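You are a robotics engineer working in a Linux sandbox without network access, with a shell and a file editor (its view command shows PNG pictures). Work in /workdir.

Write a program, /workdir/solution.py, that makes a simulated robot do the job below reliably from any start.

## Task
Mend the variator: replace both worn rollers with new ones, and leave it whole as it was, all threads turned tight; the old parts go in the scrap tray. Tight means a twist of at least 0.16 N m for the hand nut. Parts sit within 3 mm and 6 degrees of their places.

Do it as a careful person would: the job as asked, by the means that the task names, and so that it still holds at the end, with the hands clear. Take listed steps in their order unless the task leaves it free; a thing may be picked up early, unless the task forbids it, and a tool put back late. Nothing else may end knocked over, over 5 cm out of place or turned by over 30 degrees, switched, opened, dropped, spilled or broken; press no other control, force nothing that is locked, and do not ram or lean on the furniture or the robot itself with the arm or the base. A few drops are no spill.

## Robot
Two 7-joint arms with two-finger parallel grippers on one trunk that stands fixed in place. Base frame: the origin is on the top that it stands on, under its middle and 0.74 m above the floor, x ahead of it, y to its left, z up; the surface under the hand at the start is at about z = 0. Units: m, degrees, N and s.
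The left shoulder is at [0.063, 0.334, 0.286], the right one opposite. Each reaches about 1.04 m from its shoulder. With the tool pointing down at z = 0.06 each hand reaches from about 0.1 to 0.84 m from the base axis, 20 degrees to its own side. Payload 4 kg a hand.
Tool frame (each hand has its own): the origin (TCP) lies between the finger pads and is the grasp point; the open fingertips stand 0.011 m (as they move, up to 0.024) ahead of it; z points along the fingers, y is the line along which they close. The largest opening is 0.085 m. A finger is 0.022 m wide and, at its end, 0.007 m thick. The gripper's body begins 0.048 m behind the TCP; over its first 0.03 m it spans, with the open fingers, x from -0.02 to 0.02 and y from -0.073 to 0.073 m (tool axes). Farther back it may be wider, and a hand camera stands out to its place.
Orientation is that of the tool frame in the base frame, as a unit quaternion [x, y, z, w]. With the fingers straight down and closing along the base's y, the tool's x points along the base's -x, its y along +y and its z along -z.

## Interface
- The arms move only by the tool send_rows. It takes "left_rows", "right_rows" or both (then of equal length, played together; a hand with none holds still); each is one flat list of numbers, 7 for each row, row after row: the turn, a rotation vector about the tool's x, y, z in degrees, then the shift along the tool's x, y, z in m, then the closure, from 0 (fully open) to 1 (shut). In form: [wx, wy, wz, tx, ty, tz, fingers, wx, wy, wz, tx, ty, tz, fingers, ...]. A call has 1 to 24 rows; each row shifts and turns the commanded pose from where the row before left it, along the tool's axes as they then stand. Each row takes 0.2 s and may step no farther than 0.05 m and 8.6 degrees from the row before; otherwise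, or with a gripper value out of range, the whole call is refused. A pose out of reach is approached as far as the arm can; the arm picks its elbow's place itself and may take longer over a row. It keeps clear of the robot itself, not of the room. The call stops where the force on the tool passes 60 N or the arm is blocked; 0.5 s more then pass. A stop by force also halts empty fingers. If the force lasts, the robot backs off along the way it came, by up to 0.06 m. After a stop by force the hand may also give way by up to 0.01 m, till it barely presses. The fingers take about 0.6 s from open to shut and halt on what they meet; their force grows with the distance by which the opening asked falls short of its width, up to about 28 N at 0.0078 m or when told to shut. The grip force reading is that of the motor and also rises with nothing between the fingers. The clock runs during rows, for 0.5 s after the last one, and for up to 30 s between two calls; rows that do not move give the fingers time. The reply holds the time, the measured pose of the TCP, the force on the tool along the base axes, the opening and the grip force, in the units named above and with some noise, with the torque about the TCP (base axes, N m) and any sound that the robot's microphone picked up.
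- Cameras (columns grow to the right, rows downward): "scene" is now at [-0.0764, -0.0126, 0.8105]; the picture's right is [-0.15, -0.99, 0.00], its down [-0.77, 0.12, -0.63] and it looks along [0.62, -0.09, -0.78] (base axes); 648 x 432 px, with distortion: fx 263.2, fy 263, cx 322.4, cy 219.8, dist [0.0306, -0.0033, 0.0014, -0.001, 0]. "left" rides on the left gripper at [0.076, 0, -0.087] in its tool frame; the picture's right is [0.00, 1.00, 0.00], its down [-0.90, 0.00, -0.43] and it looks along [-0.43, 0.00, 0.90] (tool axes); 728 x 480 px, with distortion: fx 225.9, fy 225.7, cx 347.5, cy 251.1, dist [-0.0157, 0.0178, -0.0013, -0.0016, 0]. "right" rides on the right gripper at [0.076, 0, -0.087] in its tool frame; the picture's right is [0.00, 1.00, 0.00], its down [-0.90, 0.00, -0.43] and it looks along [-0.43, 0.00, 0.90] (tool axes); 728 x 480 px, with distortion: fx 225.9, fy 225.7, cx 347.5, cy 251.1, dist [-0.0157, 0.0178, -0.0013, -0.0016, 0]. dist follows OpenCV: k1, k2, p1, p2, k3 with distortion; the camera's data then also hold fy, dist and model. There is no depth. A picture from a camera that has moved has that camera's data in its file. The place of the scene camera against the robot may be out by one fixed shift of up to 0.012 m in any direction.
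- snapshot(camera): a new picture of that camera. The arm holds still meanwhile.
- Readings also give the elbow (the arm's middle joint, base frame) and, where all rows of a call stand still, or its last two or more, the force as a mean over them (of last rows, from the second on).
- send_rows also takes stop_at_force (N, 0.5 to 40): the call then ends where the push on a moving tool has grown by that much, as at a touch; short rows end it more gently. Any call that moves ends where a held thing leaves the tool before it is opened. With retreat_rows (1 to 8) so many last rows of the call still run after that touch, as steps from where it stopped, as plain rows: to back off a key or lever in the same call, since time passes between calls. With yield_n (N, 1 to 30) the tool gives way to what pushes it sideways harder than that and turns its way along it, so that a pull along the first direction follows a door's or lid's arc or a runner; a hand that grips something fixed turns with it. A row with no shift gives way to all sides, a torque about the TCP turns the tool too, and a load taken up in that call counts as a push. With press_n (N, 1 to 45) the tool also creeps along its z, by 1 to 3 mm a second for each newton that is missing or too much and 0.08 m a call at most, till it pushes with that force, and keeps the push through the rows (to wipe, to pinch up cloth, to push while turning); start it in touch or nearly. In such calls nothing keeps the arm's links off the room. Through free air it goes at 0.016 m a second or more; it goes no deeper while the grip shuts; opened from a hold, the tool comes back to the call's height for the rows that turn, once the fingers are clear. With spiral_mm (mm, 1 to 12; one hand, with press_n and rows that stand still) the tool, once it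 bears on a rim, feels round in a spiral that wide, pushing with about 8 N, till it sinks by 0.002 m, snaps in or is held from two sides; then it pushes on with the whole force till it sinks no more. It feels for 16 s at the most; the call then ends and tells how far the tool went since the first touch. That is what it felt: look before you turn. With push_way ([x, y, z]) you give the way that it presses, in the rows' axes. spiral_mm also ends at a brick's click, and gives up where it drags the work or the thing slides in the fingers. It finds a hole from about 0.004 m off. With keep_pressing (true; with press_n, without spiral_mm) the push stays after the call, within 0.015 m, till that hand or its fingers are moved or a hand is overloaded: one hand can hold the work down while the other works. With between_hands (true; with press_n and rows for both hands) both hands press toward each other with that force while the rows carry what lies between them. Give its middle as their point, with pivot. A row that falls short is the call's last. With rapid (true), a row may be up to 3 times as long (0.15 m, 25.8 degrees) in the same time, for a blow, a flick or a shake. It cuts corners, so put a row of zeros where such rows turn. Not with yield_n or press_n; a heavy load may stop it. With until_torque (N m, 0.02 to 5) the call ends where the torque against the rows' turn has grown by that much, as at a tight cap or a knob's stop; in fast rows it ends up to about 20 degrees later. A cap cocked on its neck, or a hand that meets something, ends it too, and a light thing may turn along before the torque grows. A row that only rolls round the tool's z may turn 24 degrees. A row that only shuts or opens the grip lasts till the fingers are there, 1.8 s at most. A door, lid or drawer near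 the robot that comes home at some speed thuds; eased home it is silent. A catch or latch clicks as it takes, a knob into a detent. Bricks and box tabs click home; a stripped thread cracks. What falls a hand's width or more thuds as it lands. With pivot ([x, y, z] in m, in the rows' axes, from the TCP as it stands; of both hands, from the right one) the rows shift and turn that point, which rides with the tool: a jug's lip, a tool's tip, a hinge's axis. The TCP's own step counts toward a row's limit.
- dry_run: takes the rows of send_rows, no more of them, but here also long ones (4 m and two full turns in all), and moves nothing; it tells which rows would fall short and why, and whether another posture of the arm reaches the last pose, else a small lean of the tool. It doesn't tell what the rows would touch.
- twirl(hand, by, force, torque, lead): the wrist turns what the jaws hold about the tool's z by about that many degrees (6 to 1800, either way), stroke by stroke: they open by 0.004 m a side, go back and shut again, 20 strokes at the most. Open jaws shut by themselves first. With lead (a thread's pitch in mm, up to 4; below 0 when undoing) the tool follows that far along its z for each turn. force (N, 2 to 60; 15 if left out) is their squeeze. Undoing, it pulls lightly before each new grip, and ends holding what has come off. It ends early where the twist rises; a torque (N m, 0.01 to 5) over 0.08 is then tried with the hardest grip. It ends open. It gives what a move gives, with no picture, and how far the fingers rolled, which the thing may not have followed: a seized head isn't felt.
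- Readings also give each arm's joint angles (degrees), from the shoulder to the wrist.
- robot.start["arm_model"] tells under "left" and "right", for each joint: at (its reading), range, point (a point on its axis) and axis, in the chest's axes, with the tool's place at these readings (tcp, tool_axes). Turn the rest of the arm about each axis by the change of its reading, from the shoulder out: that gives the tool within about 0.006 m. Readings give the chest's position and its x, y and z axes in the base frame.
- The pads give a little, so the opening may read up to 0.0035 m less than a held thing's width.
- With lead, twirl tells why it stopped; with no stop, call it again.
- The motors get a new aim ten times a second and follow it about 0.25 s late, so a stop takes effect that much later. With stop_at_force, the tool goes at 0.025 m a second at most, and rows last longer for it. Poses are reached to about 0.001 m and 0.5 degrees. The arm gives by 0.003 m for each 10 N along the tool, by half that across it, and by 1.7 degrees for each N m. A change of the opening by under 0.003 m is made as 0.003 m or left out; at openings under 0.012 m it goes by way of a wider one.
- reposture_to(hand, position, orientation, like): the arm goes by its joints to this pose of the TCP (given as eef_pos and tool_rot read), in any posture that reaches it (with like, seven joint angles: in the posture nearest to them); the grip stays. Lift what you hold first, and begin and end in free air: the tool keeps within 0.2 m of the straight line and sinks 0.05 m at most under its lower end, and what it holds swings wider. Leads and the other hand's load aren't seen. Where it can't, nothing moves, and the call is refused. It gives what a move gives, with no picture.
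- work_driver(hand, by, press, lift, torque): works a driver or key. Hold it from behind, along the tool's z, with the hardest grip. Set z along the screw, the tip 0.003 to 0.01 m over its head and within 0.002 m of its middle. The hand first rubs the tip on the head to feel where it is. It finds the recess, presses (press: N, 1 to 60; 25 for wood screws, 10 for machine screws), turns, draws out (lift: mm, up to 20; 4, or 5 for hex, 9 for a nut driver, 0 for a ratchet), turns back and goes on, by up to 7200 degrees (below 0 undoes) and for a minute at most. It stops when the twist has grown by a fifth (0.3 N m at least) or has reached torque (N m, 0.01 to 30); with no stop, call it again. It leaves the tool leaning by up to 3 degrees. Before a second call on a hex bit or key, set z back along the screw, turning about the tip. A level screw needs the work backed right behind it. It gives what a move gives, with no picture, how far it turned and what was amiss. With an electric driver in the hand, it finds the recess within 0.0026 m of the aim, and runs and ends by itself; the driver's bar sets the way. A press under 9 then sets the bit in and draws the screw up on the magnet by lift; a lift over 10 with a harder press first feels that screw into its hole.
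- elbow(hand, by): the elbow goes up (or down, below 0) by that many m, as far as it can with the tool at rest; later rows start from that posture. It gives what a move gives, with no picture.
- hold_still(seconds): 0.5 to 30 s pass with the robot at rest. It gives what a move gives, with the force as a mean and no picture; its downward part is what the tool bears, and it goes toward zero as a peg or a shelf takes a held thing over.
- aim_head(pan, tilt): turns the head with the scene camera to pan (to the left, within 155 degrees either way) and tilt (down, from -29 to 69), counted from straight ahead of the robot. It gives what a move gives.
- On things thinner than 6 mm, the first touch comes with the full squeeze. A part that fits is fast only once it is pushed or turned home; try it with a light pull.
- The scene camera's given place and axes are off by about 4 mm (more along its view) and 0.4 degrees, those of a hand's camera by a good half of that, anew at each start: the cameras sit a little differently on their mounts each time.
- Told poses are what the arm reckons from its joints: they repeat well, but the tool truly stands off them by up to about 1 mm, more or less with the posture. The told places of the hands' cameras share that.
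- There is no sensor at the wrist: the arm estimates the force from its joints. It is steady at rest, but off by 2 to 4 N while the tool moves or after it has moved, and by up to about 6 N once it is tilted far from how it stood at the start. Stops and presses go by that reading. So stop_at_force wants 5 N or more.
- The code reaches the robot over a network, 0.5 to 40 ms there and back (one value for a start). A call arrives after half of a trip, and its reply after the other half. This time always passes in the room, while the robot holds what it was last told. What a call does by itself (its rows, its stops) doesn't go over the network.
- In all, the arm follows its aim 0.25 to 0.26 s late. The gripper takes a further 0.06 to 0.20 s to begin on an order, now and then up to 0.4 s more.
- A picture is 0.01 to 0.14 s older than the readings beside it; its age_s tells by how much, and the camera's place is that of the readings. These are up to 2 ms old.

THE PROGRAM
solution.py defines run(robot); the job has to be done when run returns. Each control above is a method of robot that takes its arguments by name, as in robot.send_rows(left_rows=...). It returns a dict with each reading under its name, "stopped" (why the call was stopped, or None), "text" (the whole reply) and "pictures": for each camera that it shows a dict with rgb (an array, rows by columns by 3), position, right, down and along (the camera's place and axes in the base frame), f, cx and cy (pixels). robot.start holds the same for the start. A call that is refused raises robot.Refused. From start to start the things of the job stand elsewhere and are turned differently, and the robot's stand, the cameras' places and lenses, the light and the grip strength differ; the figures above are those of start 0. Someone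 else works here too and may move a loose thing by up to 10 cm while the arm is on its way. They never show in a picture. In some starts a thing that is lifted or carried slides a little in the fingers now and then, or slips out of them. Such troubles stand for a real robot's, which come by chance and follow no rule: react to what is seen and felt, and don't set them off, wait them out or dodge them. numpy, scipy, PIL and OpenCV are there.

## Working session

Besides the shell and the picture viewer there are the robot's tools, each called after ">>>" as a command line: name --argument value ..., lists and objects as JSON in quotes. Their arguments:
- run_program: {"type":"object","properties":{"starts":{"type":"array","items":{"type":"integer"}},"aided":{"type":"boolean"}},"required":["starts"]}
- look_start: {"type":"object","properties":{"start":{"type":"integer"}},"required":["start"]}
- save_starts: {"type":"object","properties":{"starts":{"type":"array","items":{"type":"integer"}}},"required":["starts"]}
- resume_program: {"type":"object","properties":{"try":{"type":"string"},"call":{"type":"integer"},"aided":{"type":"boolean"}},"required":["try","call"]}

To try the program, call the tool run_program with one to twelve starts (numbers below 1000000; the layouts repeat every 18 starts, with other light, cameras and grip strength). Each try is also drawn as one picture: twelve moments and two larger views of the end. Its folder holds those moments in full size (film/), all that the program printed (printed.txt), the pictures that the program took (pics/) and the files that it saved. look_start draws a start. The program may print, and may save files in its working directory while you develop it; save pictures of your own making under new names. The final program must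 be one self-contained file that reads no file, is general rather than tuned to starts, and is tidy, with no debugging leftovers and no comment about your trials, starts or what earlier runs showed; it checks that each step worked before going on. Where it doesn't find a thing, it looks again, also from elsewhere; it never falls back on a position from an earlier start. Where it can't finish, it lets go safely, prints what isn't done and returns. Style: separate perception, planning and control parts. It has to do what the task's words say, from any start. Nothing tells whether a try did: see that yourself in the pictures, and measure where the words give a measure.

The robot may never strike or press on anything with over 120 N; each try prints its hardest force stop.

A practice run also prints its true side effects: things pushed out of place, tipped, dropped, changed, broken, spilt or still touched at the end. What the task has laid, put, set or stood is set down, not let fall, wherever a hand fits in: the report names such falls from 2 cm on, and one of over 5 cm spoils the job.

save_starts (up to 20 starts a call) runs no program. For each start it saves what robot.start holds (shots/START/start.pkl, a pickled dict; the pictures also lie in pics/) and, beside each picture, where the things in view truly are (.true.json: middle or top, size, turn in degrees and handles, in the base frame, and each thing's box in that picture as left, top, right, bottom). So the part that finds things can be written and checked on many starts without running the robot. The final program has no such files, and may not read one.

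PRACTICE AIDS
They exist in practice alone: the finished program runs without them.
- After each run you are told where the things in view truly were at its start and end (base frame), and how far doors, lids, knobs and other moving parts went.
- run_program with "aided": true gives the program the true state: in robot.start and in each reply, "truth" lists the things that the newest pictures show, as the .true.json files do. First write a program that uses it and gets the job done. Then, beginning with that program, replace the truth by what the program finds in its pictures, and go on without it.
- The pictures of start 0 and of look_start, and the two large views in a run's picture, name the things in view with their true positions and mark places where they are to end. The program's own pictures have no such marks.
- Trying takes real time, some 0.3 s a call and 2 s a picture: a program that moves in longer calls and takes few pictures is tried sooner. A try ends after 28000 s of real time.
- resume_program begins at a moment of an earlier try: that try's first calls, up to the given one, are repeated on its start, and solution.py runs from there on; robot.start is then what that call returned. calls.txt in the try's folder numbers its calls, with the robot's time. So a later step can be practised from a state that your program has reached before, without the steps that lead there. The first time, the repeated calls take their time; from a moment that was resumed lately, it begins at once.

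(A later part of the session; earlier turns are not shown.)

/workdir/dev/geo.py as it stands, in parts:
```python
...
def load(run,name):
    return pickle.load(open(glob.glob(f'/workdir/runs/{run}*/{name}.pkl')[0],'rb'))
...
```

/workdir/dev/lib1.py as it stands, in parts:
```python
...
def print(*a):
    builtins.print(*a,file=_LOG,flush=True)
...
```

```bash
mkdir -p /workdir/src && cd /workdir && cat > src/a_model.py <<'E'
"""Mend the variator: take it apart, swap the worn rollers for new ones, and build it up again.

The right hand does the work and sees with its own camera. The file has five parts: what the
hand and the parts look like, perception, planning, control, and the job itself.
Units are metres and degrees, in the robot's base frame unless stated otherwise.
"""
import itertools
import math
from dataclasses import dataclass

import cv2
import numpy as np
from scipy.optimize import least_squares
from scipy.spatial.transform import Rotation as Rot

# ======================================================================================
# Models of the hand and of the parts
# ======================================================================================

UP = np.array([0.0, 0.0, 1.0])
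FULL_GAP = 0.0851
CAMERA_AHEAD = 0.076        # the hand camera's place along the tool's x ...
CAMERA_ABOVE = 0.087        # ... and behind the TCP
BOARD_Z = 0.009


class Failure(Exception):
    """A step of the job could not be done."""


def at(xy, z):
    return np.array([xy[0], xy[1], z], float)


def heading(degrees):
    return np.array([math.cos(math.radians(degrees)), math.sin(math.radians(degrees)), 0.0])


def bearing(vector):
    return math.degrees(math.atan2(vector[1], vector[0]))


def wrap(degrees, period=360.0):
    return (degrees + period / 2) % period - period / 2


def apart(a, b):
    """Distance as seen from above."""
    return math.hypot(a[0] - b[0], a[1] - b[1])


def turn(axis, degrees):
    return Rot.from_euler(axis, degrees, degrees=True).as_matrix()


@dataclass
class Pose:
    """Place and axes of a body."""
    p: np.ndarray
    R: np.ndarray

    def __call__(self, points):
        return np.asarray(points) @ self.R.T + self.p

    def __mul__(self, other):
        return Pose(self(other.p), self.R @ other.R)

    def inverse(self):
        return Pose(-self.R.T @ self.p, self.R.T)

    @property
    def axis(self):
        return self.R[:, 2]

    @property
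    def spin(self):
        return bearing(self.R[:, 0])

    @property
    def tilt(self):
        """Angle between the body's axis and the vertical, either way up."""
        return math.degrees(math.acos(min(1.0, abs(self.R[2, 2]))))


def upright(p, spin=0.0):
    return Pose(np.array(p, float), turn('z', spin))


def lying(p, axis_bearing):
    return Pose(np.array(p, float), turn('z', axis_bearing) @ turn('y', 90))


def tool_axes(yaw, lean=0.0):
    """Fingers down; the camera on the side that bears yaw + 180; a lean above 0 lifts the camera."""
    return turn('z', yaw) @ turn('y', 180 + lean)


@dataclass
class Tool:
    """A pose of the TCP. The yaw is not wrapped: it follows the wrist joint."""
    p: np.ndarray
    yaw: float
    lean: float = 0.0

    @property
    def pose(self):
        return Pose(self.p, tool_axes(self.yaw, self.lean))

    def raised(self, by):
        return Tool(self.p + by * UP, self.yaw, self.lean)

    def at_height(self, z):
        return Tool(at(self.p, z), self.yaw, self.lean)

    def toward(self, other, share):
        return Tool(self.p + share * (other.p - self.p), self.yaw + share * (other.yaw - self.yaw),
                    self.lean + share * (other.lean - self.lean))


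def tip_reach(gap):
    """How far the fingertips stand ahead of the TCP."""
    return 0.024 - 0.013 * (gap / FULL_GAP) ** 2.4


def hand_blocks(gap):
    """The fingers and the palm, each as two rectangles (x0, x1, y0, y1, z) in the tool frame."""
    tip, half = tip_reach(gap), gap / 2
    finger = [(0.011, half, half + 0.007, tip), (0.011, half, half + 0.008, tip - 0.022),
              (0.013, half, half + 0.020, tip - 0.038), (0.019, half - 0.001, half + 0.029, tip - 0.052),
              (0.020, 0.004, 0.062 + 0.13 * gap, -0.072)]
    blocks = []
    for side in (1, -1):
        sections = [(-x, x, side * y0, side * y1, z) for x, y0, y1, z in finger]
        blocks += list(zip(sections, sections[1:]))
    return blocks + [((-0.020, 0.020, -0.035, 0.035, -0.058), (-0.038, 0.038, -0.045, 0.045, -0.085))]


ARM_BLOCKS = [((-0.047, 0.047, -0.047, 0.047, -0.085), (-0.047, 0.047, -0.047, 0.047, -0.35)),
              ((0.045, 0.100, -0.048, 0.048, -0.078), (0.045, 0.100, -0.048, 0.048, -0.16))]


def corners(*rectangles):
    return np.array([(x, y, z) for x0, x1, y0, y1, z in rectangles for x in (x0, x1) for y in (y0, y1)])


def revolve(*rings, count=48):
    """Points on circles (radius, height) about the z axis."""
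    a = np.linspace(0, 2 * math.pi, count, endpoint=False)
    return np.vstack([np.c_[r * np.cos(a), r * np.sin(a), np.full(count, z)] for r, z in rings])


@dataclass(eq=False)
class Part:
    """A round part. Its origin is the middle of its underside; that of a roller is its very middle."""
    name: str
    colour: str
    radius: float
    rim: tuple              # lower and upper end of its widest cylinder
    height: float = 0.0
    width: float = 0.0      # where the fingers take it
    grip: float = 0.0       # height of the TCP over the origin then
    seat: float = 0.0       # height of the origin in the whole variator

    @property
    def outline(self):
        return revolve((self.radius, self.rim[0]), (self.radius, self.rim[1]), count=96 if self.radius > 0.03 else 32)


NUT = Part('hand nut', 'red', 0.0178, (0.0, 0.018), 0.018, 0.036, 0.0245, 0.143)
WASHER = Part('washer', 'steel', 0.017, (0.0, 0.006), 0.006, 0.034, 0.0235, 0.137)
COVER = Part('dust cover', 'yellow', 0.072, (0.0, 0.030), 0.041, 0.028, 0.054, 0.096)
PLATE = Part('ramp plate', 'black', 0.062, (0.0, 0.0075), 0.0245, 0.030, 0.0365, 0.100)
PULLEY = Part('sliding pulley', '', 0.070, (0.022, 0.036), 0.046, seat=0.066)
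SPINDLE = Part('spindle', '', 0.00525, (0.0, 0.015), 0.015, seat=0.140)
NEW_ROLLER = Part('new roller', 'green', 0.0115, (-0.009, 0.009), width=0.018)
WORN_ROLLER = Part('worn roller', 'brown', 0.0112, (-0.009, 0.009), width=0.018)

SPINDLE_TOP = SPINDLE.seat + SPINDLE.height
THREAD_PITCH = 0.002
STAND_HALF = 0.070
STAND_TOP = 0.022
CHANNELS = 6
ROLLER_CIRCLE = 0.0385      # the rollers' distance from the spindle ...
ROLLER_Z = 0.093            # ... and their height in the pulley
WALL_Z = 0.094              # top of the channels' walls ...
WALL_SIDE = 0.0115          # ... and their distance from a channel's middle
SHOE_CIRCLE = 0.056         # the ramp plate's guide shoes, in its own frame
SHOE_Z = 0.012
TRAY_HALF = np.array([0.055, 0.050])
TRAY_FLOOR = 0.004          # over what the tray stands on
TRAY_RIM = 0.030
E
cat > src/b_view.py <<'E'


# ======================================================================================
# Perception
# ======================================================================================

BOARD_COLOUR = np.array([1.28, 1.0, 0.63])


class View:
    """One picture with its camera model, a mask of the hand, and colour classes."""

    def __init__(self, picture, gap=None, tool=None, mount=np.zeros(6), gain=np.ones(3)):
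        self.rgb = picture['rgb']
        self.smooth = cv2.GaussianBlur(self.rgb.astype(np.float32), (0, 0), 0.7)
        self.told = Pose(np.array(picture['position'], float),
                         np.array([picture['right'], picture['down'], picture['along']], float).T)
        self.focal = np.array([picture['f'], picture.get('fy', picture['f'])])
        self.centre = np.array([picture['cx'], picture['cy']])
        self.dist = np.array(picture.get('dist', np.zeros(5)), float)
        self.gap, self.tool = gap, tool
        self.adjust(mount, gain)

    def place(self, mount):
        """Correct the told place of the camera by a shift and a turn in its own axes."""
        self.camera = self.told * Pose(mount[:3], Rot.from_rotvec(mount[3:]).as_matrix())

    def adjust(self, mount, gain):
        self.place(mount)
        self.gain, self.masks = gain, {}
        self.clear = np.ones(self.rgb.shape[:2], np.float32)
        if self.tool is not None:
            for block in hand_blocks(self.gap):
                hull = cv2.convexHull(self.project(self.tool(corners(*block)), True).astype(np.int32))
                cv2.fillConvexPoly(self.clear, hull, 0)
            self.clear = cv2.erode(self.clear, np.ones((5, 5)))

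    def project(self, points, far_out=False):
        """Pixels of points. Points well outside the field of view go to (-999, -999)."""
        c = (np.asarray(points) - self.camera.p) @ self.camera.R
        depth = np.maximum(c[..., 2], 1e-3)
        x, y = c[..., 0] / depth, c[..., 1] / depth
        k1, k2, p1, p2, k3 = self.dist
        r2 = np.minimum(x * x + y * y, 4.5)
        k = 1 + r2 * (k1 + r2 * (k2 + r2 * k3))
        uv = np.stack([x * k + 2 * p1 * x * y + p2 * (r2 + 2 * x * x),
                       y * k + 2 * p2 * x * y + p1 * (r2 + 2 * y * y)], -1) * self.focal + self.centre
        return uv if far_out else np.where(((r2 < 4.5) & (c[..., 2] > 1e-3))[..., None], uv, -999.0)

    def on_level(self, uv, z):
        """Where the rays of these pixels meet the level z."""
        plain = cv2.undistortPoints(((np.reshape(uv, (-1, 1, 2)) - self.centre) / self.focal), np.eye(3), self.dist)
        rays = np.c_[plain.reshape(-1, 2), np.ones(len(plain))] @ self.camera.R.T
        return self.camera.p + rays * ((z - self.camera.p[2]) / np.minimum(rays[:, 2], -1e-3))[:, None]

    def read(self, image, uv):
        """Values of an image at pixels of any array shape; zero outside the picture."""
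        flat = np.reshape(uv, (-1, uv.shape[-2], 2)).astype(np.float32)
        return cv2.remap(image, flat, None, cv2.INTER_LINEAR).reshape(uv.shape[:-1] + image.shape[2:])

    def share(self, colour, points):
        """The share of the visible ones among these points that have a colour; 0 if few are visible."""
        uv = self.project(points)
        seen = self.read(self.clear, uv).sum(-1)
        return self.read(self.mask(colour), uv).sum(-1) / np.maximum(seen, 0.2 * uv.shape[-2])

    def mask(self, colour):
        if colour not in self.masks:
            red, green, blue = cv2.split(self.smooth * self.gain.astype(np.float32) + 2)
            r, b = red / green, blue / green
            rule = {'red': lambda: (r > 1.9) & (red > 30),
                    'green': lambda: (r < 0.85) & (b < 0.95) & (green > 14),
                    'brown': lambda: (r > 1.5) & (r < 2.6) & (b < 0.8) & (red > 25),
                    'yellow': lambda: (r > 1.0) & (r < 1.7) & (b < 0.52) & (red > 40),
                    'tray': lambda: (r > 1.0) & (r < 1.6) & (b < 0.39) & (red > 50),
                    'board': lambda: (r > 1.12) & (r < 1.45) & (b > 0.52) & (b < 0.71) & (red > 40),
                    'steel': lambda: (r > 0.85) & (r < 1.3) & (b > 0.76) & (b < 1.3),
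                    'black': lambda: (r > 0.8) & (r < 1.35) & (b > 0.8) & (b < 1.4) & (green < 130),
                    'blue': lambda: (r < 0.85) & (b > 1.15)}[colour]
            self.masks[colour] = rule().astype(np.float32) * self.clear
        return self.masks[colour]

    def blobs(self, colour, z, least):
        """Places on the level z of the patches of a colour that are larger than `least` square metres."""
        mask = cv2.morphologyEx(self.mask(colour).astype(np.uint8), cv2.MORPH_OPEN, np.ones((2, 2), np.uint8))
        _, _, stats, middles = cv2.connectedComponentsWithStats(mask)
        found = []
        for pixels, uv in zip(stats[1:, cv2.CC_STAT_AREA], middles[1:]):
            if pixels >= 12:
                p = self.on_level(uv, z)[0]
                if pixels * ((p - self.camera.p) @ self.camera.axis / self.focal[0]) ** 2 > least:
                    found.append(p)
        return found


class Grid:
    """A square of cells on a level plane."""

    def __init__(self, middle, half, cell):
        self.cell, self.count = cell, 2 * int(half / cell) + 1
        self.origin = np.array(middle[:2]) - cell * (self.count // 2)

    def points(self, z):
        steps = np.arange(self.count) * self.cell
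        x, y = np.meshgrid(self.origin[0] + steps, self.origin[1] + steps)
        return np.stack([x, y, np.full_like(x, z)], -1)

    def index(self, points):
        return np.rint((np.asarray(points)[..., :2] - self.origin) / self.cell).astype(np.int32)

    def peak(self, score):
        _, best, _, where = cv2.minMaxLoc(score)
        return self.origin + self.cell * np.array(where), best


def correlate(image, kernel):
    return cv2.filter2D(image.astype(np.float32), -1, kernel.astype(np.float32), borderType=cv2.BORDER_CONSTANT)


def spot_round(view, part, base, middle, half):
    """Look in a square for an upright part at the height `base`: its rim, filled with its colour."""
    cell = max(part.radius / 30, half / 200, 0.001)
    grid = Grid(middle, half + part.radius, cell)
    uv = view.project(grid.points(base + part.rim[1]))
    top, clear = view.read(view.smooth, uv), view.read(view.clear, uv)
    inner = cv2.erode(clear, np.ones((3, 3)))
    gx, gy = cv2.Sobel(top, -1, 1, 0), cv2.Sobel(top, -1, 0, 1)
    weight = inner / ((gx * gx + gy * gy).sum(2) + 45.0 ** 2)
    steps = np.arange(-int(part.radius / cell) - 2, int(part.radius / cell) + 3) * cell
    x, y = np.meshgrid(steps, steps)
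    r, angle = np.hypot(x, y), np.arctan2(y, x)
    ring = np.exp(-((r - part.radius) / cell) ** 2)
    edge = (correlate((gx * gx - gy * gy).sum(2) * weight, ring * np.cos(2 * angle))
            + correlate(2 * (gx * gy).sum(2) * weight, ring * np.sin(2 * angle)))
    score = np.maximum(edge, 0) / np.maximum(correlate(inner, ring), 0.55 * ring.sum())
    if part.colour:
        face = (r > 0.62 * part.radius) & (r < 0.92 * part.radius)
        fill = correlate(view.read(view.mask(part.colour), uv), face)
        score *= fill / np.maximum(correlate(clear, face), 0.5 * face.sum())
    xy, best = grid.peak(score)
    return upright(at(xy, base)), best


def silhouette(view, pose, shape):
    """Evenly spread points of a convex shape (in its own frame) on its outline, and their normals."""
    uv = view.project(pose(shape), True)
    hull = cv2.convexHull(uv.astype(np.float32), returnPoints=False)[:, 0]
    hull = np.r_[hull, hull[0]]
    run = np.r_[0, np.cumsum(np.linalg.norm(np.diff(uv[hull], axis=0), axis=1))]
    spots = np.linspace(0, run[-1], int(np.clip(run[-1] / 2.5, 24, 160)), endpoint=False)
    points = np.stack([np.interp(spots, run, shape[hull, k]) for k in range(3)], -1)
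    along = np.diff(uv[hull], axis=0)[np.searchsorted(run, spots, 'right') - 1]
    normals = np.c_[along[:, 1], -along[:, 0]] / np.linalg.norm(along, axis=1)[:, None]
    return points, normals


def trace_outline(view, pose, shape, colour, window):
    """Match a shape's outline with edges no farther than `window` pixels from it.

    Gives the outline's points that have an edge, their normals, the edges' pixels, and the
    number of points that were free to be seen (at least two fifths of all).
    """
    points, normals = silhouette(view, pose, shape)
    uv = view.project(pose(points))
    steps = np.arange(-window - 2, window + 2.01, 0.25)
    line = uv[:, None] + steps[None, :, None] * normals[:, None]
    values, clear = view.read(view.smooth, line), view.read(view.clear, line)
    contrast = np.linalg.norm(values[:, 12:-4] - values[:, 4:-12], axis=2)
    merit = contrast * np.exp(-0.5 * (steps[8:-8] / window) ** 2) * (np.minimum(clear[:, :-16], clear[:, 16:]) > 0.5)
    if colour:
        inside = view.read(view.mask(colour), line)
        merit = merit * (0.05 + inside[:, :-16] * (1.2 - inside[:, 16:]))
    crest = np.zeros(contrast.shape, bool)
    crest[:, 1:-1] = (contrast[:, 1:-1] >= contrast[:, :-2]) & (contrast[:, 1:-1] > contrast[:, 2:])
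    merit = merit * crest
    rows, best = np.arange(len(uv)), np.clip(merit.argmax(1), 1, merit.shape[1] - 2)
    a, b, c = (contrast[rows, best + k] for k in (-1, 0, 1))
    offsets = steps[8:-8][best] + 0.125 * (a - c) / np.minimum(a - 2 * b + c, -1e-6)
    good = (merit[rows, best] > 4) & (b > 8)
    free = max((clear[:, len(steps) // 2] > 0.5).sum(), 0.4 * len(uv))
    return points[good], normals[good], (uv + offsets[:, None] * normals)[good], free


def misfit(view, pose, trace):
    points, normals, edges, _ = trace
    return ((view.project(pose(points), True) - edges) * normals).sum(1)


def fit_pose(views, shape, colour, guess, slack, windows=(7, 4, 2), frame=np.eye(3)):
    """Fit a convex shape to its outlines in the views.

    `slack` tells how far the pose may be from the guess: three shifts and three turns, along
    the axes of `frame`. Gives the pose and the share of the outline that lies on an edge.
    """
    scale = np.r_[slack[:3], np.radians(slack[3:])]

    def posed(x):
        step = x * scale
        return Pose(guess.p + frame @ step[:3], Rot.from_rotvec(frame @ step[3:]).as_matrix() @ guess.R)

    def residuals(x):
        pose = posed(x)
        return np.concatenate([misfit(view, pose, trace) for view, trace in zip(views, traces)])

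    x = np.zeros(6)
    for window in windows:
        traces = [trace_outline(view, posed(x), shape, colour, window) for view in views]
        r = residuals(x)
        if len(r) < 8:
            return guess, 0.0
        slopes = np.stack([(residuals(x + 1e-3 * e) - r) * 1e3 for e in np.eye(6)], -1)
        step = np.zeros(6)
        for softness in np.geomspace(window, 0.2 * window, 6):
            weights = 1 / (1 + ((r + slopes @ step) / softness) ** 2) ** 2
            step = -np.linalg.solve(slopes.T @ (weights[:, None] * slopes) + np.eye(6), slopes.T @ (weights * r) + x)
        x = x + step
    return posed(x), float((np.abs(residuals(x)) < 1.0).sum() / sum(trace[3] for trace in traces))
E
cat > dev/t1.py <<'E'
import sys,glob,pickle
exec(''.join(open(f).read() for f in sorted(glob.glob('/workdir/src/[a-c]_*.py'))))
np.set_printoptions(suppress=True, linewidth=200, precision=2)
CAL=np.load('/workdir/dev/cal0.npy')
def old(run,name,cal=CAL):
    d=pickle.load(open(glob.glob(f'/workdir/runs/{run}*/{name}.pkl')[0],'rb'))
    v=View(d['pic'],d.get('gap',0.085),Pose(np.array(d['p']),Rot.from_quat(d['q']).as_matrix()),cal); v.truth=d.get('truth'); v.name=run+name
    return v
def shot(k,cam):
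    s=pickle.load(open(f'/workdir/shots/{k}/start.pkl','rb'))
    if cam=='scene': return View(s['pictures'][cam])
    return View(s['pictures'][cam],s[cam+'_finger_gap'],Pose(np.array(s[cam+'_eef_pos']),Rot.from_quat(s[cam+'_tool_rot']).as_matrix()))
def show(ims,cols=2,f='/workdir/v.png'):
    ims=list(ims)
    while len(ims)%cols: ims.append(np.zeros_like(ims[0]))
    cv2.imwrite(f,np.vstack([np.hstack(ims[i:i+cols]) for i in range(0,len(ims),cols)])[:,:,::-1])
E
cat > /tmp/t.py <<'E'
exec(open('/workdir/dev/t1.py').read())
ims=[]
for r,n in [('007','r0'),('006','w2'),('006','c2'),('008','ng'),('005','f0'),('005','g')]:
    v=old(r,n); print(v.gap)
    im=(255*(v.rgb/255.)**0.6).astype(np.uint8)
    cs,_=cv2.findContours((v.clear<0.5).astype(np.uint8),cv2.RETR_LIST,cv2.CHAIN_APPROX_NONE)
    cv2.drawContours(im,cs,-1,(0,255,0),1); ims.append(im[230:])
show(ims)
E
python /tmp/t.py
```

```text
0.085
0.085
0.085
0.0181
0.085
0.085
```

View /workdir/v.png

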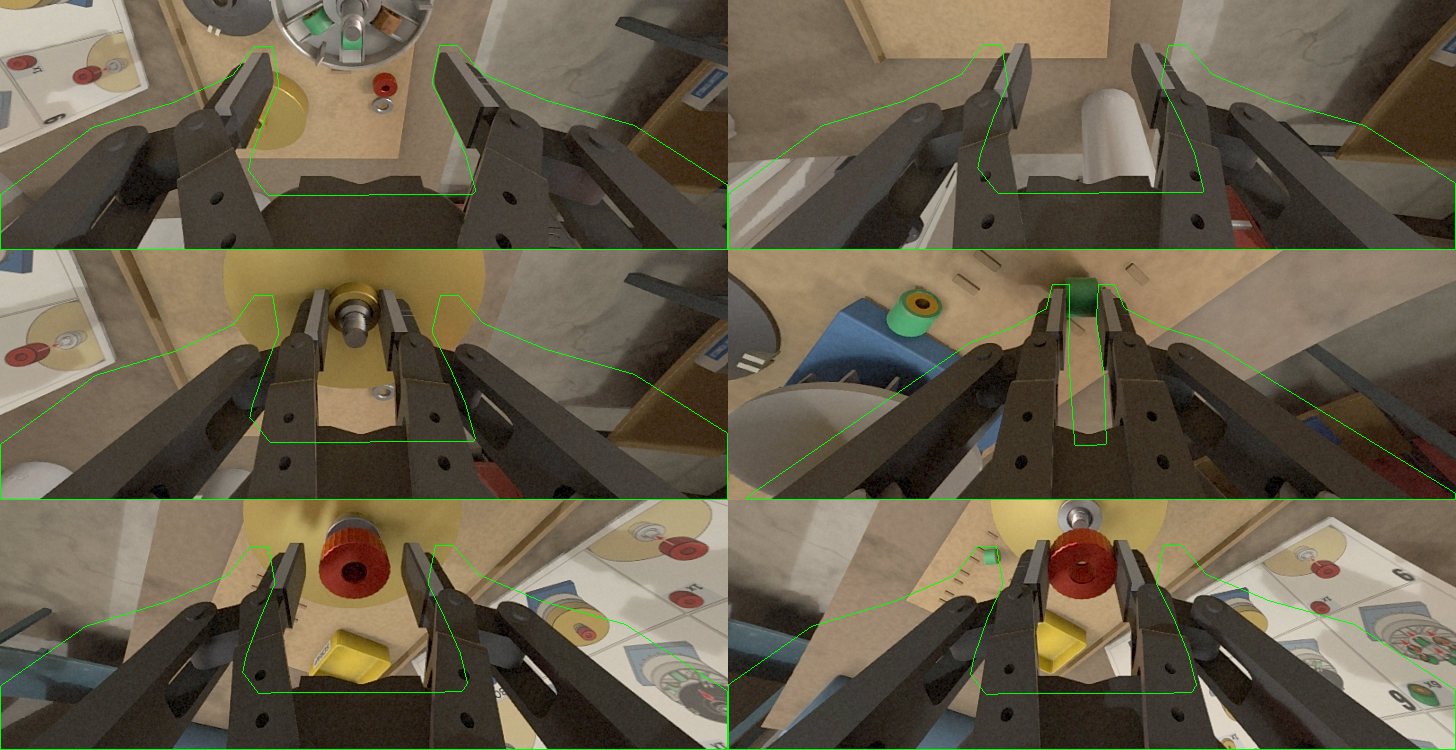

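```bash
cd /workdir && python - <<'E'
import re
s=open('src/a_model.py').read()
s=s.replace("""(0.013, half, half + 0.020, tip - 0.038), (0.019, half - 0.001, half + 0.029, tip - 0.052),
              (0.020, 0.004, 0.062 + 0.13 * gap, -0.072)]""","""(0.013, half, half + 0.020, tip - 0.038), (0.019, half + 0.001, half + 0.029, tip - 0.050),
              (0.020, 0.008, 0.062 + 0.13 * gap, -0.070)]""")
s=s.replace("(-0.020, 0.020, -0.035, 0.035, -0.058)","(-0.020, 0.020, -0.035, 0.035, -0.051)")
open('src/a_model.py','w').write(s)
s=open('dev/t1.py').read()
s=s.replace("v=View(d['pic'],d.get('gap',0.085)","v=View(d['pic'],d.get('gap',GAPS.get(run+name,0.085))")
s=s.replace("def old(","GAPS={'005f0':0.044,'005g':0.0355,'005g2':0.0355,'005h':0.05,'005h2':0.05,'006w0':0.034,'006w1':0.034,'006w2':0.05,'006c0':0.05,'006c1':0.05,'006c2':0.028,'006c3':0.028,'006c4':0.028,'006c5':0.028,'006r0':0.05,'006r1':0.05,'006r2':0.05,'006r3':0.05,'007p0':0.03,'007p1':0.03,'007p2':0.05}\ndef old(")
open('dev/t1.py','w').write(s)
E
cat > /tmp/t.py <<'E'
exec(open('/workdir/dev/t1.py').read())
import time
C=np.array([0.5192,-0.229])
def rep(tag,v,part,pose,q,t0): print(tag,v.name,part.name,(pose.p*1000).round(1),'ax',np.degrees(pose.axis[:2]).round(1),'q %.2f'%q,'%.0fms'%((time.time()-t0)*1e3))
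# coarse + fine on the ground / variator
for r,n,part,base,mid in [('002','a',COVER,0.096,C),('002','c',COVER,0.096,C),('002','a',NUT,0.143,C),('003','a',NUT,0.143,C),('005','h',WASHER,0.137,C),('006','w2',WASHER,0.009,(0.33,-0.26)),('006','w2',NUT,0.009,(0.33,-0.26)),
   ('006','c6',COVER,0.009,(0.33,-0.1)),('006','r0',PLATE,0.1,C),('006','r1',PLATE,0.1,C),('007','p2',PLATE,0.009,(0.5,-0.1)),('007','r0',PLATE,0.009,(0.5,-0.1)),('007','r0',WASHER,0.009,(0.4,-0.2)),('007','r0',NUT,0.009,(0.4,-0.2)),('007','r1',COVER,0.009,(0.4,-0.2)),('008','o60',PLATE,0.009,(0.5,-0.1)),
   ('007','r0',PULLEY,0.066,C),('007','r1',PULLEY,0.066,C),('007','r2',PULLEY,0.066,C),('006','r0',PULLEY,0.066,C),('006','r1',PULLEY,0.066,C),
   ('007','r0',COVER,0.096,C),('002','a',PLATE,0.009,C),('002','a',WASHER,0.009,C),('006','c0',WASHER,0.137,C),('007','r0',PLATE,0.1,C)]:
    v=old(r,n); t0=time.time()
    g,s=spot_round(v,part,base,mid,0.15)
    pose,q=fit_pose([v],part.outline,part.colour,g,[0.003,0.003,0.0002,0.1,0.1,1e-3])
    rep('s %.2f %s'%(s,(g.p*1000).round(0)),v,part,pose,q,t0)
print('spindle')
for r,n in [('005','h'),('005','h2'),('005','g'),('005','g2'),('006','w1'),('006','c0'),('006','c1'),('006','r0'),('006','r1'),('006','r2'),('006','r3'),('007','r0'),('007','r1'),('007','r2'),('007','r3'),('007','r4')]:
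    v=old(r,n); t0=time.time(); out=[]
    for d in [(0,0),(0.0015,0.0),(0,-0.0015)]:
        pose,q=fit_pose([v],revolve((0.00525,0.015),count=32),'',upright(at(C+d,0.14)),[0.002,0.002,0.0001,0.01,0.01,0.01],windows=(4,3,2))
        out.append(f'{((pose.p[:2]-C)*1000).round(1)} {q:.2f}')
    print(v.name,(v.camera.p-at(C,0.155)).round(2),out)
print('held')
for r,n,part in [('005','g',NUT),('005','g2',NUT),('006','w0',WASHER),('006','w1',WASHER),('006','c2',COVER),('006','c3',COVER),('006','c4',COVER),('007','p0',PLATE),('007','p1',PLATE)]:
    v=old(r,n); t0=time.time(); out=[]
    for d in [(0,0,0),(0.003,0,0.0),(0,0,-0.003)]:
        g=upright(v.tool.p-part.grip*UP+v.tool.R@d)
        pose,q=fit_pose([v],part.outline,part.colour,g,[0.004,0.001,0.004,0.5,4,0.01],frame=v.tool.R,windows=(9,5,3,2))
        l=v.tool.inverse()*pose
        out.append(f'{((l.p-[0,0,part.grip])*1000).round(1)} {np.degrees(l.axis[:2]).round(1)} {q:.2f}')
    print(v.name,out)
E
python /tmp/t.py
```

```text
s 0.83 [ 519. -229.   96.] 002a dust cover [ 519.1 -229.    95.9] ax [0. 0.] q 0.99 40ms
s 0.73 [ 519. -229.   96.] 002c dust cover [ 519.3 -229.1   96. ] ax [ 0. -0.] q 0.80 24ms
s 0.93 [ 519. -229.  143.] 002a hand nut [ 519.2 -229.   143. ] ax [-0. -0.] q 0.91 51ms
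s 0.91 [ 519. -229.  143.] 003a hand nut [ 518.9 -228.7  143. ] ax [0. 0.] q 0.85 47ms
s 0.72 [ 520. -229.  137.] 005h washer [ 519.6 -228.7  137. ] ax [-0.  0.] q 0.78 45ms
s 0.70 [ 290. -279.    9.] 006w2 washer [ 289.  -279.4    9. ] ax [-0. -0.] q 0.91 44ms
s 0.93 [ 358. -279.    9.] 006w2 hand nut [ 357.6 -279.5    9. ] ax [-0. -0.] q 0.87 48ms
s 0.77 [330. -88.   9.] 006c6 dust cover [330.3 -88.9   8.9] ax [-0.  0.] q 0.98 20ms
s 0.57 [ 523. -227.  100.] 006r0 ramp plate [ 524.1 -227.5  100. ] ax [-0.  0.] q 0.51 25ms
s 0.61 [ 523. -227.  100.] 006r1 ramp plate [ 524.1 -227.3  100. ] ax [0. 0.] q 0.51 24ms
s 0.42 [502. -73.   9.] 007p2 ramp plate [499.6 -73.7   9. ] ax [-0.  0.] q 0.34 22ms
s 0.64 [502. -79.   9.] 007r0 ramp plate [500.7 -79.8   9. ] ax [-0.  0.] q 0.46 22ms
s 0.57 [ 309. -282.    9.] 007r0 washer [ 307.8 -281.2    9. ] ax [-0.  0.] q 0.80 47ms
s 0.57 [ 358. -281.    9.] 007r0 hand nut [ 355.3 -281.2    9. ] ax [-0. -0.] q 1.00 46ms
s 0.65 [309. -90.   9.] 007r1 dust cover [308.3 -87.9   9. ] ax [-0.  0.] q 0.99 21ms
s 0.64 [502. -75.   9.] 008o60 ramp plate [501.1 -77.1   9. ] ax [-0. -0.] q 0.29 24ms
s 0.74 [ 519. -229.   66.] 007r0 sliding pulley [ 517.4 -227.2   66. ] ax [-0. -0.] q 0.49 14ms
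s 0.76 [ 519. -229.   66.] 007r1 sliding pulley [ 518.8 -229.    65.6] ax [-0. -0.] q 0.97 14ms
s 0.71 [ 519. -229.   66.] 007r2 sliding pulley [ 518.7 -228.9   65.8] ax [-0.  0.] q 0.97 13ms
s 0.77 [ 519. -229.   66.] 006r0 sliding pulley [ 515.7 -228.9   66. ] ax [-0. -0.] q 0.58 14ms
s 0.70 [ 519. -229.   66.] 006r1 sliding pulley [ 515.9 -227.6   66. ] ax [-0. -0.] q 0.51 14ms
s 0.17 [ 423. -116.   96.] 007r0 dust cover [ 428.  -119.4   96. ] ax [ 0. -0.] q 0.16 22ms
s 0.05 [ 344. -378.    9.] 002a ramp plate [ 343.5 -377.8    9. ] ax [0. 0.] q 0.00 20ms
s 0.16 [ 491. -334.    9.] 002a washer [ 491.2 -334.     9. ] ax [0. 0.] q 0.00 44ms
s 0.45 [580. -66. 137.] 006c0 washer [579.9 -64.9 137. ] ax [0. 0.] q 0.26 48ms
s 0.42 [ 521. -231.  100.] 007r0 ramp plate [ 524.2 -228.3  100. ] ax [-0. -0.] q 0.57 23ms
spindle
005h [0.07 0.   0.13] ['[0.2 0.3] 0.71', '[0.4 0.3] 0.83', '[0.3 0.2] 0.75']
005h2 [0.07 0.   0.09] ['[-0.1  0.3] 0.71', '[0.3 0.4] 0.67', '[-0.6  0.1] 0.54']
005g [-0.05 -0.05  0.14] ['[-0.3 -0.6] 0.46', '[ 0.4 -0.7] 0.46', '[ 0.5 -0.9] 0.54']
005g2 [-0.09 -0.05  0.14] ['[0. 0.] 0.00', '[1.5 0. ] 0.00', '[ 0.  -1.5] 0.00']
006w1 [0.07 0.   0.12] ['[0.1 0.3] 0.42', '[0.  0.4] 0.42', '[-0.4 -1.3] 0.38']
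006c0 [0.07 0.   0.13] ['[0.4 0.3] 0.83', '[0.6 0.3] 0.92', '[0.4 0.2] 0.75']
006c1 [0.07 0.   0.09] ['[0.4 0.1] 0.67', '[0.4 0.2] 0.67', '[0.4 0.1] 0.67']
006r0 [0.07 0.   0.13] ['[0.2 0.3] 0.92', '[0.3 0.4] 0.92', '[0.2 0.2] 0.92']
006r1 [0.07 0.01 0.09] ['[1.2 0.9] 0.38', '[1.3 1. ] 0.42', '[ 0.  -1.5] 0.00']
006r2 [0.   0.   0.11] ['[ 0.4 -0.1] 0.81', '[ 0.4 -0.1] 0.84', '[ 0.4 -0.1] 0.81']
006r3 [0.12 0.   0.1 ] ['[-0.7  0.1] 0.96', '[-0.5  0.3] 0.88', '[-0.7 -0. ] 0.92']
007r0 [0.07 0.   0.13] ['[ 0.4 -0.6] 0.75', '[ 0.5 -0.5] 0.79', '[ 0.5 -0.7] 0.92']
007r1 [0.   0.   0.09] ['[0.3 0.1] 0.76', '[0.3 0.1] 0.76', '[-0.4 -0.8] 0.47']
007r2 [0.04 0.   0.06] ['[0.3 0.6] 0.84', '[0.4 0.6] 0.76', '[0.2 0.6] 0.68']
007r3 [-0.    0.12  0.1 ] ['[-0.  -0.6] 0.96', '[ 0.1 -0.6] 0.92', '[-0.  -0.7] 0.96']
007r4 [-0.    0.07  0.06] ['[ 0.1 -0.6] 0.89', '[ 0.1 -0.6] 0.89', '[ 0.1 -0.6] 0.89']
held
005g ['[-3.4  0.9  3.2] [-3.   0.4] 0.85', '[-3.2  0.9  3. ] [-3.5  0.4] 0.85', '[-3.2  0.9  3. ] [-3.4  0.4] 0.85']
005g2 ['[-3.7 -1.   3.1] [-2.1 -0.3] 0.90', '[-3.6 -1.   2.9] [-2.5 -0.3] 0.90', '[-3.5 -1.   2.9] [-2.4 -0.3] 0.90']
006w0 ['[-3.4 -0.9  2. ] [-4.8 -0.1] 0.69', '[-3.4 -1.1  2. ] [-5.1 -0.1] 0.65', '[-2.9 -0.9  1.2] [-5.7 -0.1] 0.71']
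006w1 ['[-4.2 -0.7  2.6] [-4.5 -0.2] 0.63', '[ 2.7 -1.2 -3.4] [ 2.4 -0.2] 0.33', '[-3.3 -1.   1.4] [-5.4 -0.3] 0.69']
006c2 ['[-0.1 -0.9 -0.8] [-0.1 -0.5] 0.99', '[-0.1 -0.9 -0.8] [-0.1 -0.5] 0.99', '[-0.1 -0.9 -0.8] [-0.1 -0.5] 0.99']
006c3 ['[-0.3 -1.  -0.5] [-0.2 -0.1] 1.00', '[-0.3 -1.  -0.5] [-0.1 -0. ] 1.00', '[-0.3 -1.1 -0.6] [-0.2 -0. ] 0.99']
006c4 ['[-0.2 -1.1 -0.7] [-0.1 -0.3] 0.99', '[-0.2 -1.1 -0.7] [-0.1 -0.3] 0.99', '[-0.2 -1.1 -0.7] [-0.1 -0.3] 0.99']
007p0 ['[-1.  -1.   2.2] [ 4.2 -0.1] 0.65', '[ 3.9 -0.8  3.4] [10.2 -0. ] 0.59', '[-0.9 -0.3  0. ] [ 1.7 -0.1] 0.45']
007p1 ['[-0.6 -1.3  4.1] [-0.1 -0.1] 0.80', '[-0.6 -1.2  4.1] [-0.1 -0.1] 0.80', '[-0.7 -1.2  4.1] [-0.2 -0.1] 0.80']
```

```bash
cd /workdir && cat > /tmp/t.py <<'E'
exec(open('/workdir/dev/t1.py').read())
C=np.array([0.5192,-0.229])
def draw(v,pose,rings,half,sc):
    c=v.project(pose.p+0.005*UP); x0,y0=int(c[0]-half),int(c[1]-half)
    im=cv2.warpAffine((255*(v.rgb/255.)**0.7).astype(np.uint8),np.array([[sc,0,-x0*sc],[0,sc,-y0*sc]],float),(int(2*half*sc),)*2,flags=cv2.INTER_CUBIC)
    for k,rg in enumerate(rings):
        for u in v.project(pose(revolve(rg,count=36))): cv2.circle(im,tuple(np.rint((u-[x0,y0])*sc).astype(int)),1,[(0,255,0),(0,255,255),(255,0,255),(255,255,255)][k%4],-1)
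    return im
W=[(0.017,0),(0.017,0.006),(0.0095,0.006)]; N=[(0.0178,0),(0.0178,0.018),(0.00625,0.018)]; P=[(0.062,0),(0.062,0.0075),(0.015,0.0245),(0.0097,0.0245)]
Z=lambda z:upright(at(C,z))
v=old('005','g'); g=upright(v.tool.p-0.0245*UP)
v1=old('007','p1'); g1=upright(v1.tool.p-0.0365*UP+[-0.0005,0.001,0])
ims=[draw(old('005','h2'),Z(0.137),W,50,4.5),draw(old('006','w0'),Z(0.137),W,50,4.5),draw(old('006','w2'),upright([0.289,-0.2794,0.009]),W,25,9),draw(old('003','c'),Z(0.143),N,50,4.5),
 draw(v,g,N,50,4.5),draw(v1,g1,P,125,1.8),draw(old('007','p2'),upright([0.4995,-0.074,0.009]),P,100,2.25),draw(old('008','o60'),upright([0.4995,-0.074,0.009]),P,100,2.25)]
show(ims,4)
E
python /tmp/t.py
```

```text
(no output)
```

View /workdir/v.png

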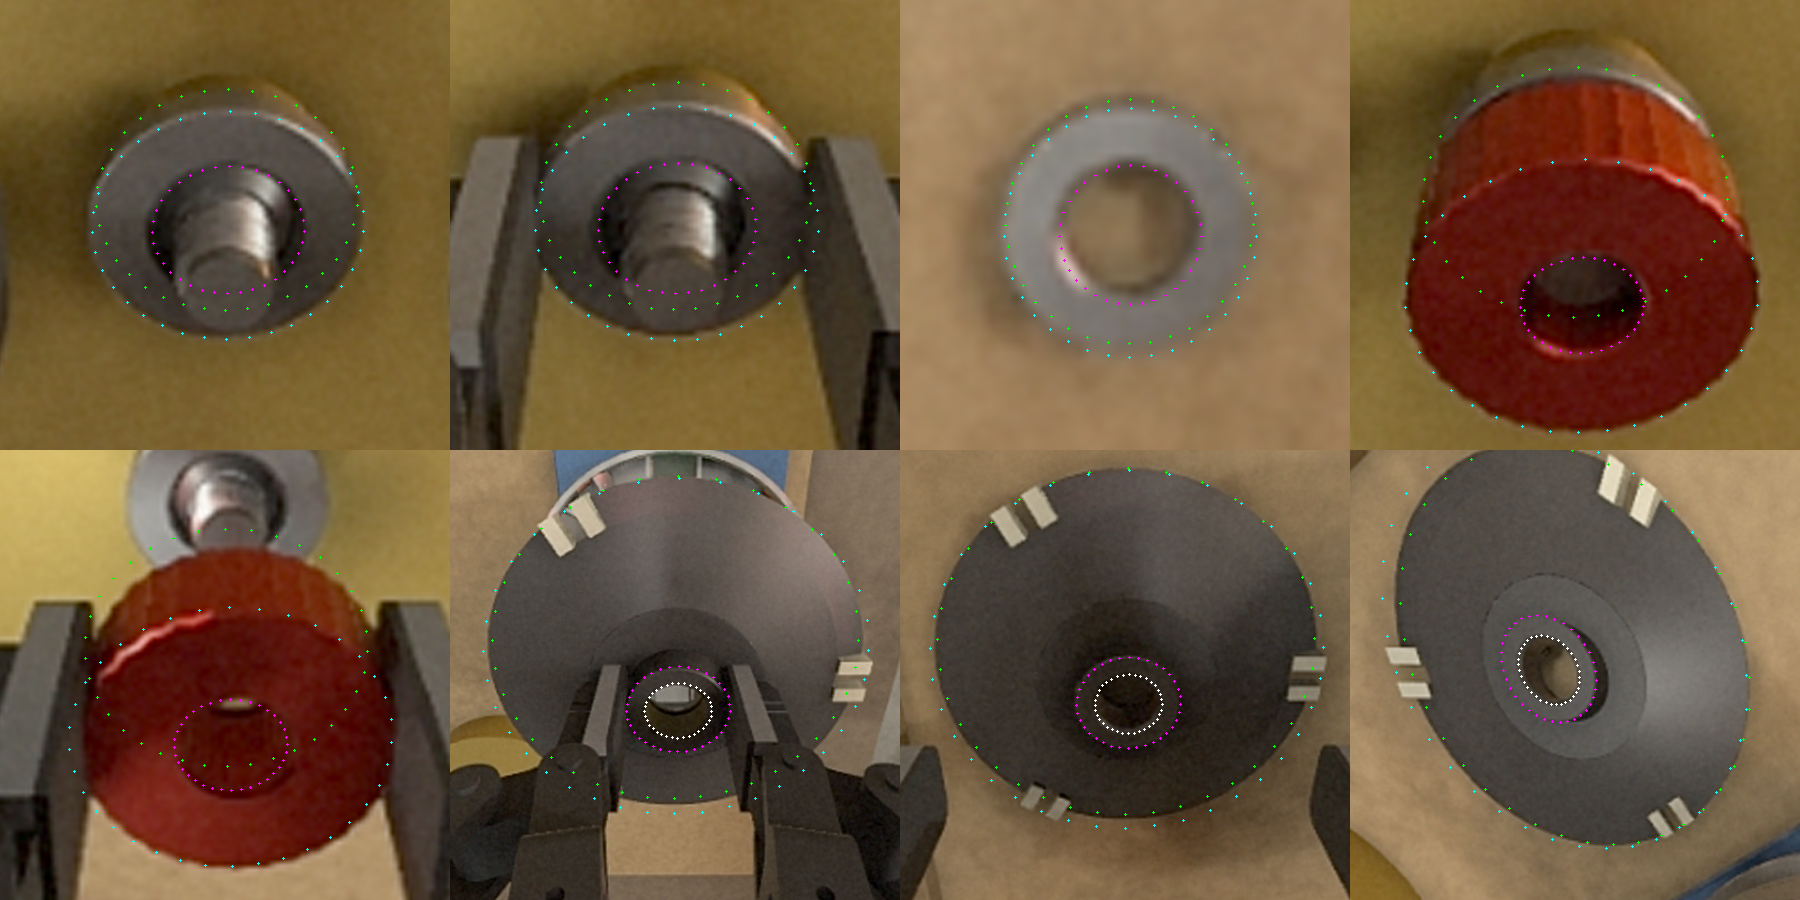

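```bash
cd /workdir && cat > /tmp/t.py <<'E'
exec(open('/workdir/dev/t1.py').read())
C=np.array([0.5192,-0.229])
def fitdims(items,r,z,colour,wins=(4,3,2),sel=None):
    # items: (views, pose) ; each pose has own xy
    x=np.r_[r,z,np.zeros(2*len(items))]
    for w in wins:
        T=[]
        for i,(vs,p) in enumerate(items):
            for v in vs:
                P=Pose(p.p+np.r_[x[2+2*i:4+2*i],0],p.R)
                t=trace_outline(v,P,revolve((x[0],x[1]),count=96),colour,w)
                u=t[0][:,:2]/x[0]; m=np.ones(len(u),bool) if sel is None else sel*((u@(v.camera.p-P.p)[:2])/np.linalg.norm((v.camera.p-P.p)[:2]))>0.2
                T.append((i,v,p,u[m],t[1][m],t[2][m]))
        def f(x): return np.concatenate([((v.project(p.p+np.c_[u*x[0]+x[2+2*i:4+2*i],np.full(len(u),x[1])],True)-e)*n).sum(1) for i,v,p,u,n,e in T]+[x[2:]/(0.002 if sel is None else 0.00001)])
        s=least_squares(f,x,loss='cauchy',f_scale=0.4,x_scale=1e-3); x=s.x
    print((x*1000).round(2),len(s.fun),np.median(abs(s.fun)).round(2))
Z=lambda z:upright(at(C,z))
print('plate'); fitdims([([old('007','p2'),old('008','o60'),old('008','g60'),old('007','r0'),old('007','r3'),old('007','r4')],upright([0.4995,-0.074,0.009]))],0.0615,0.002,'black')
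print('washer'); W=[([old('005','h'),old('005','h2'),old('005','g'),old('006','w0')],Z(0.137))]
fitdims(W,0.0167,0.006,'',(2,2)); fitdims(W,0.0095,0.006,'',(2,2))
print('nut'); N=[([old('002','a'),old('002','b'),old('003','a'),old('003','b'),old('003','c')],Z(0.143))]
fitdims(N,0.0177,0.018,'',(2,2)); fitdims(N,0.00625,0.018,'',(2,2)); fitdims(N,0.018,0.001,'red',(3,2),1)
print('pulley'); P=[([old('007',n) for n in ['r0','r1','r2','r3','r4']],Z(0.066))]
fitdims(P,0.070,0.036,'',(2,2)); fitdims(P,0.067,0.036,'',(2,2)); fitdims(P,0.026,0.029,'',(2,2)); 
print('cover'); fitdims([([old(r,n) for r,n in [('002','a'),('002','c'),('003','a'),('003','b'),('005','h'),('005','h2')]],Z(0.096))],0.072,0.03,'yellow')
print('tip'); S=[([old(*x) for x in [('005','h'),('005','h2'),('006','c0'),('006','c1'),('006','r0'),('006','r2'),('006','r3'),('007','r0'),('007','r1'),('007','r2'),('007','r3'),('007','r4')]],Z(0.14))]
fitdims(S,0.00525,0.015,'',(2,2)); fitdims(S,0.00825,0.0,'',(2,2))
def draw(v,pose,rings,half,sc):
    c=v.project(pose.p+0.005*UP); x0,y0=int(c[0]-half),int(c[1]-half)
    im=cv2.warpAffine((255*(v.rgb/255.)**0.7).astype(np.uint8),np.array([[sc,0,-x0*sc],[0,sc,-y0*sc]],float),(int(2*half*sc),)*2,flags=cv2.INTER_CUBIC)
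    for k,rg in enumerate(rings):
        for u in v.project(pose(revolve(rg,count=18))): cv2.circle(im,tuple(np.rint((u-[x0,y0])*sc).astype(int)),1,[(0,255,0),(0,255,255),(255,0,255),(255,255,255)][k%4],-1)
    return im
show([draw(v,Z(0.14),[(0.00525,0.015),(0.00825,0)],36,4) for v in S[0][0]],6)
E
python /tmp/t.py
```

```text
plate
[62.1   1.87 -0.04  0.09] 658 0.26
washer
[16.75  5.66 -0.07  0.59] 209 0.43
[ 9.94  5.81 -0.05  0.27] 118 0.42
nut
[17.62 17.87 -0.34  0.15] 319 0.33
[ 6.36 17.27 -0.05  0.  ] 129 0.36
[17.77  2.19 -0.    0.  ] 136 0.38
pulley
[69.64 36.32 -0.23  0.07] 678 0.32
[67.   36.49 -0.1   0.16] 658 0.24
[25.64 29.55 -0.    0.18] 426 0.21
cover
[72.03 29.91 -0.08  0.07] 791 0.18
tip
[ 5.   15.67  0.22  0.33] 303 0.34
[8.36 0.38 0.21 0.42] 349 0.33
```

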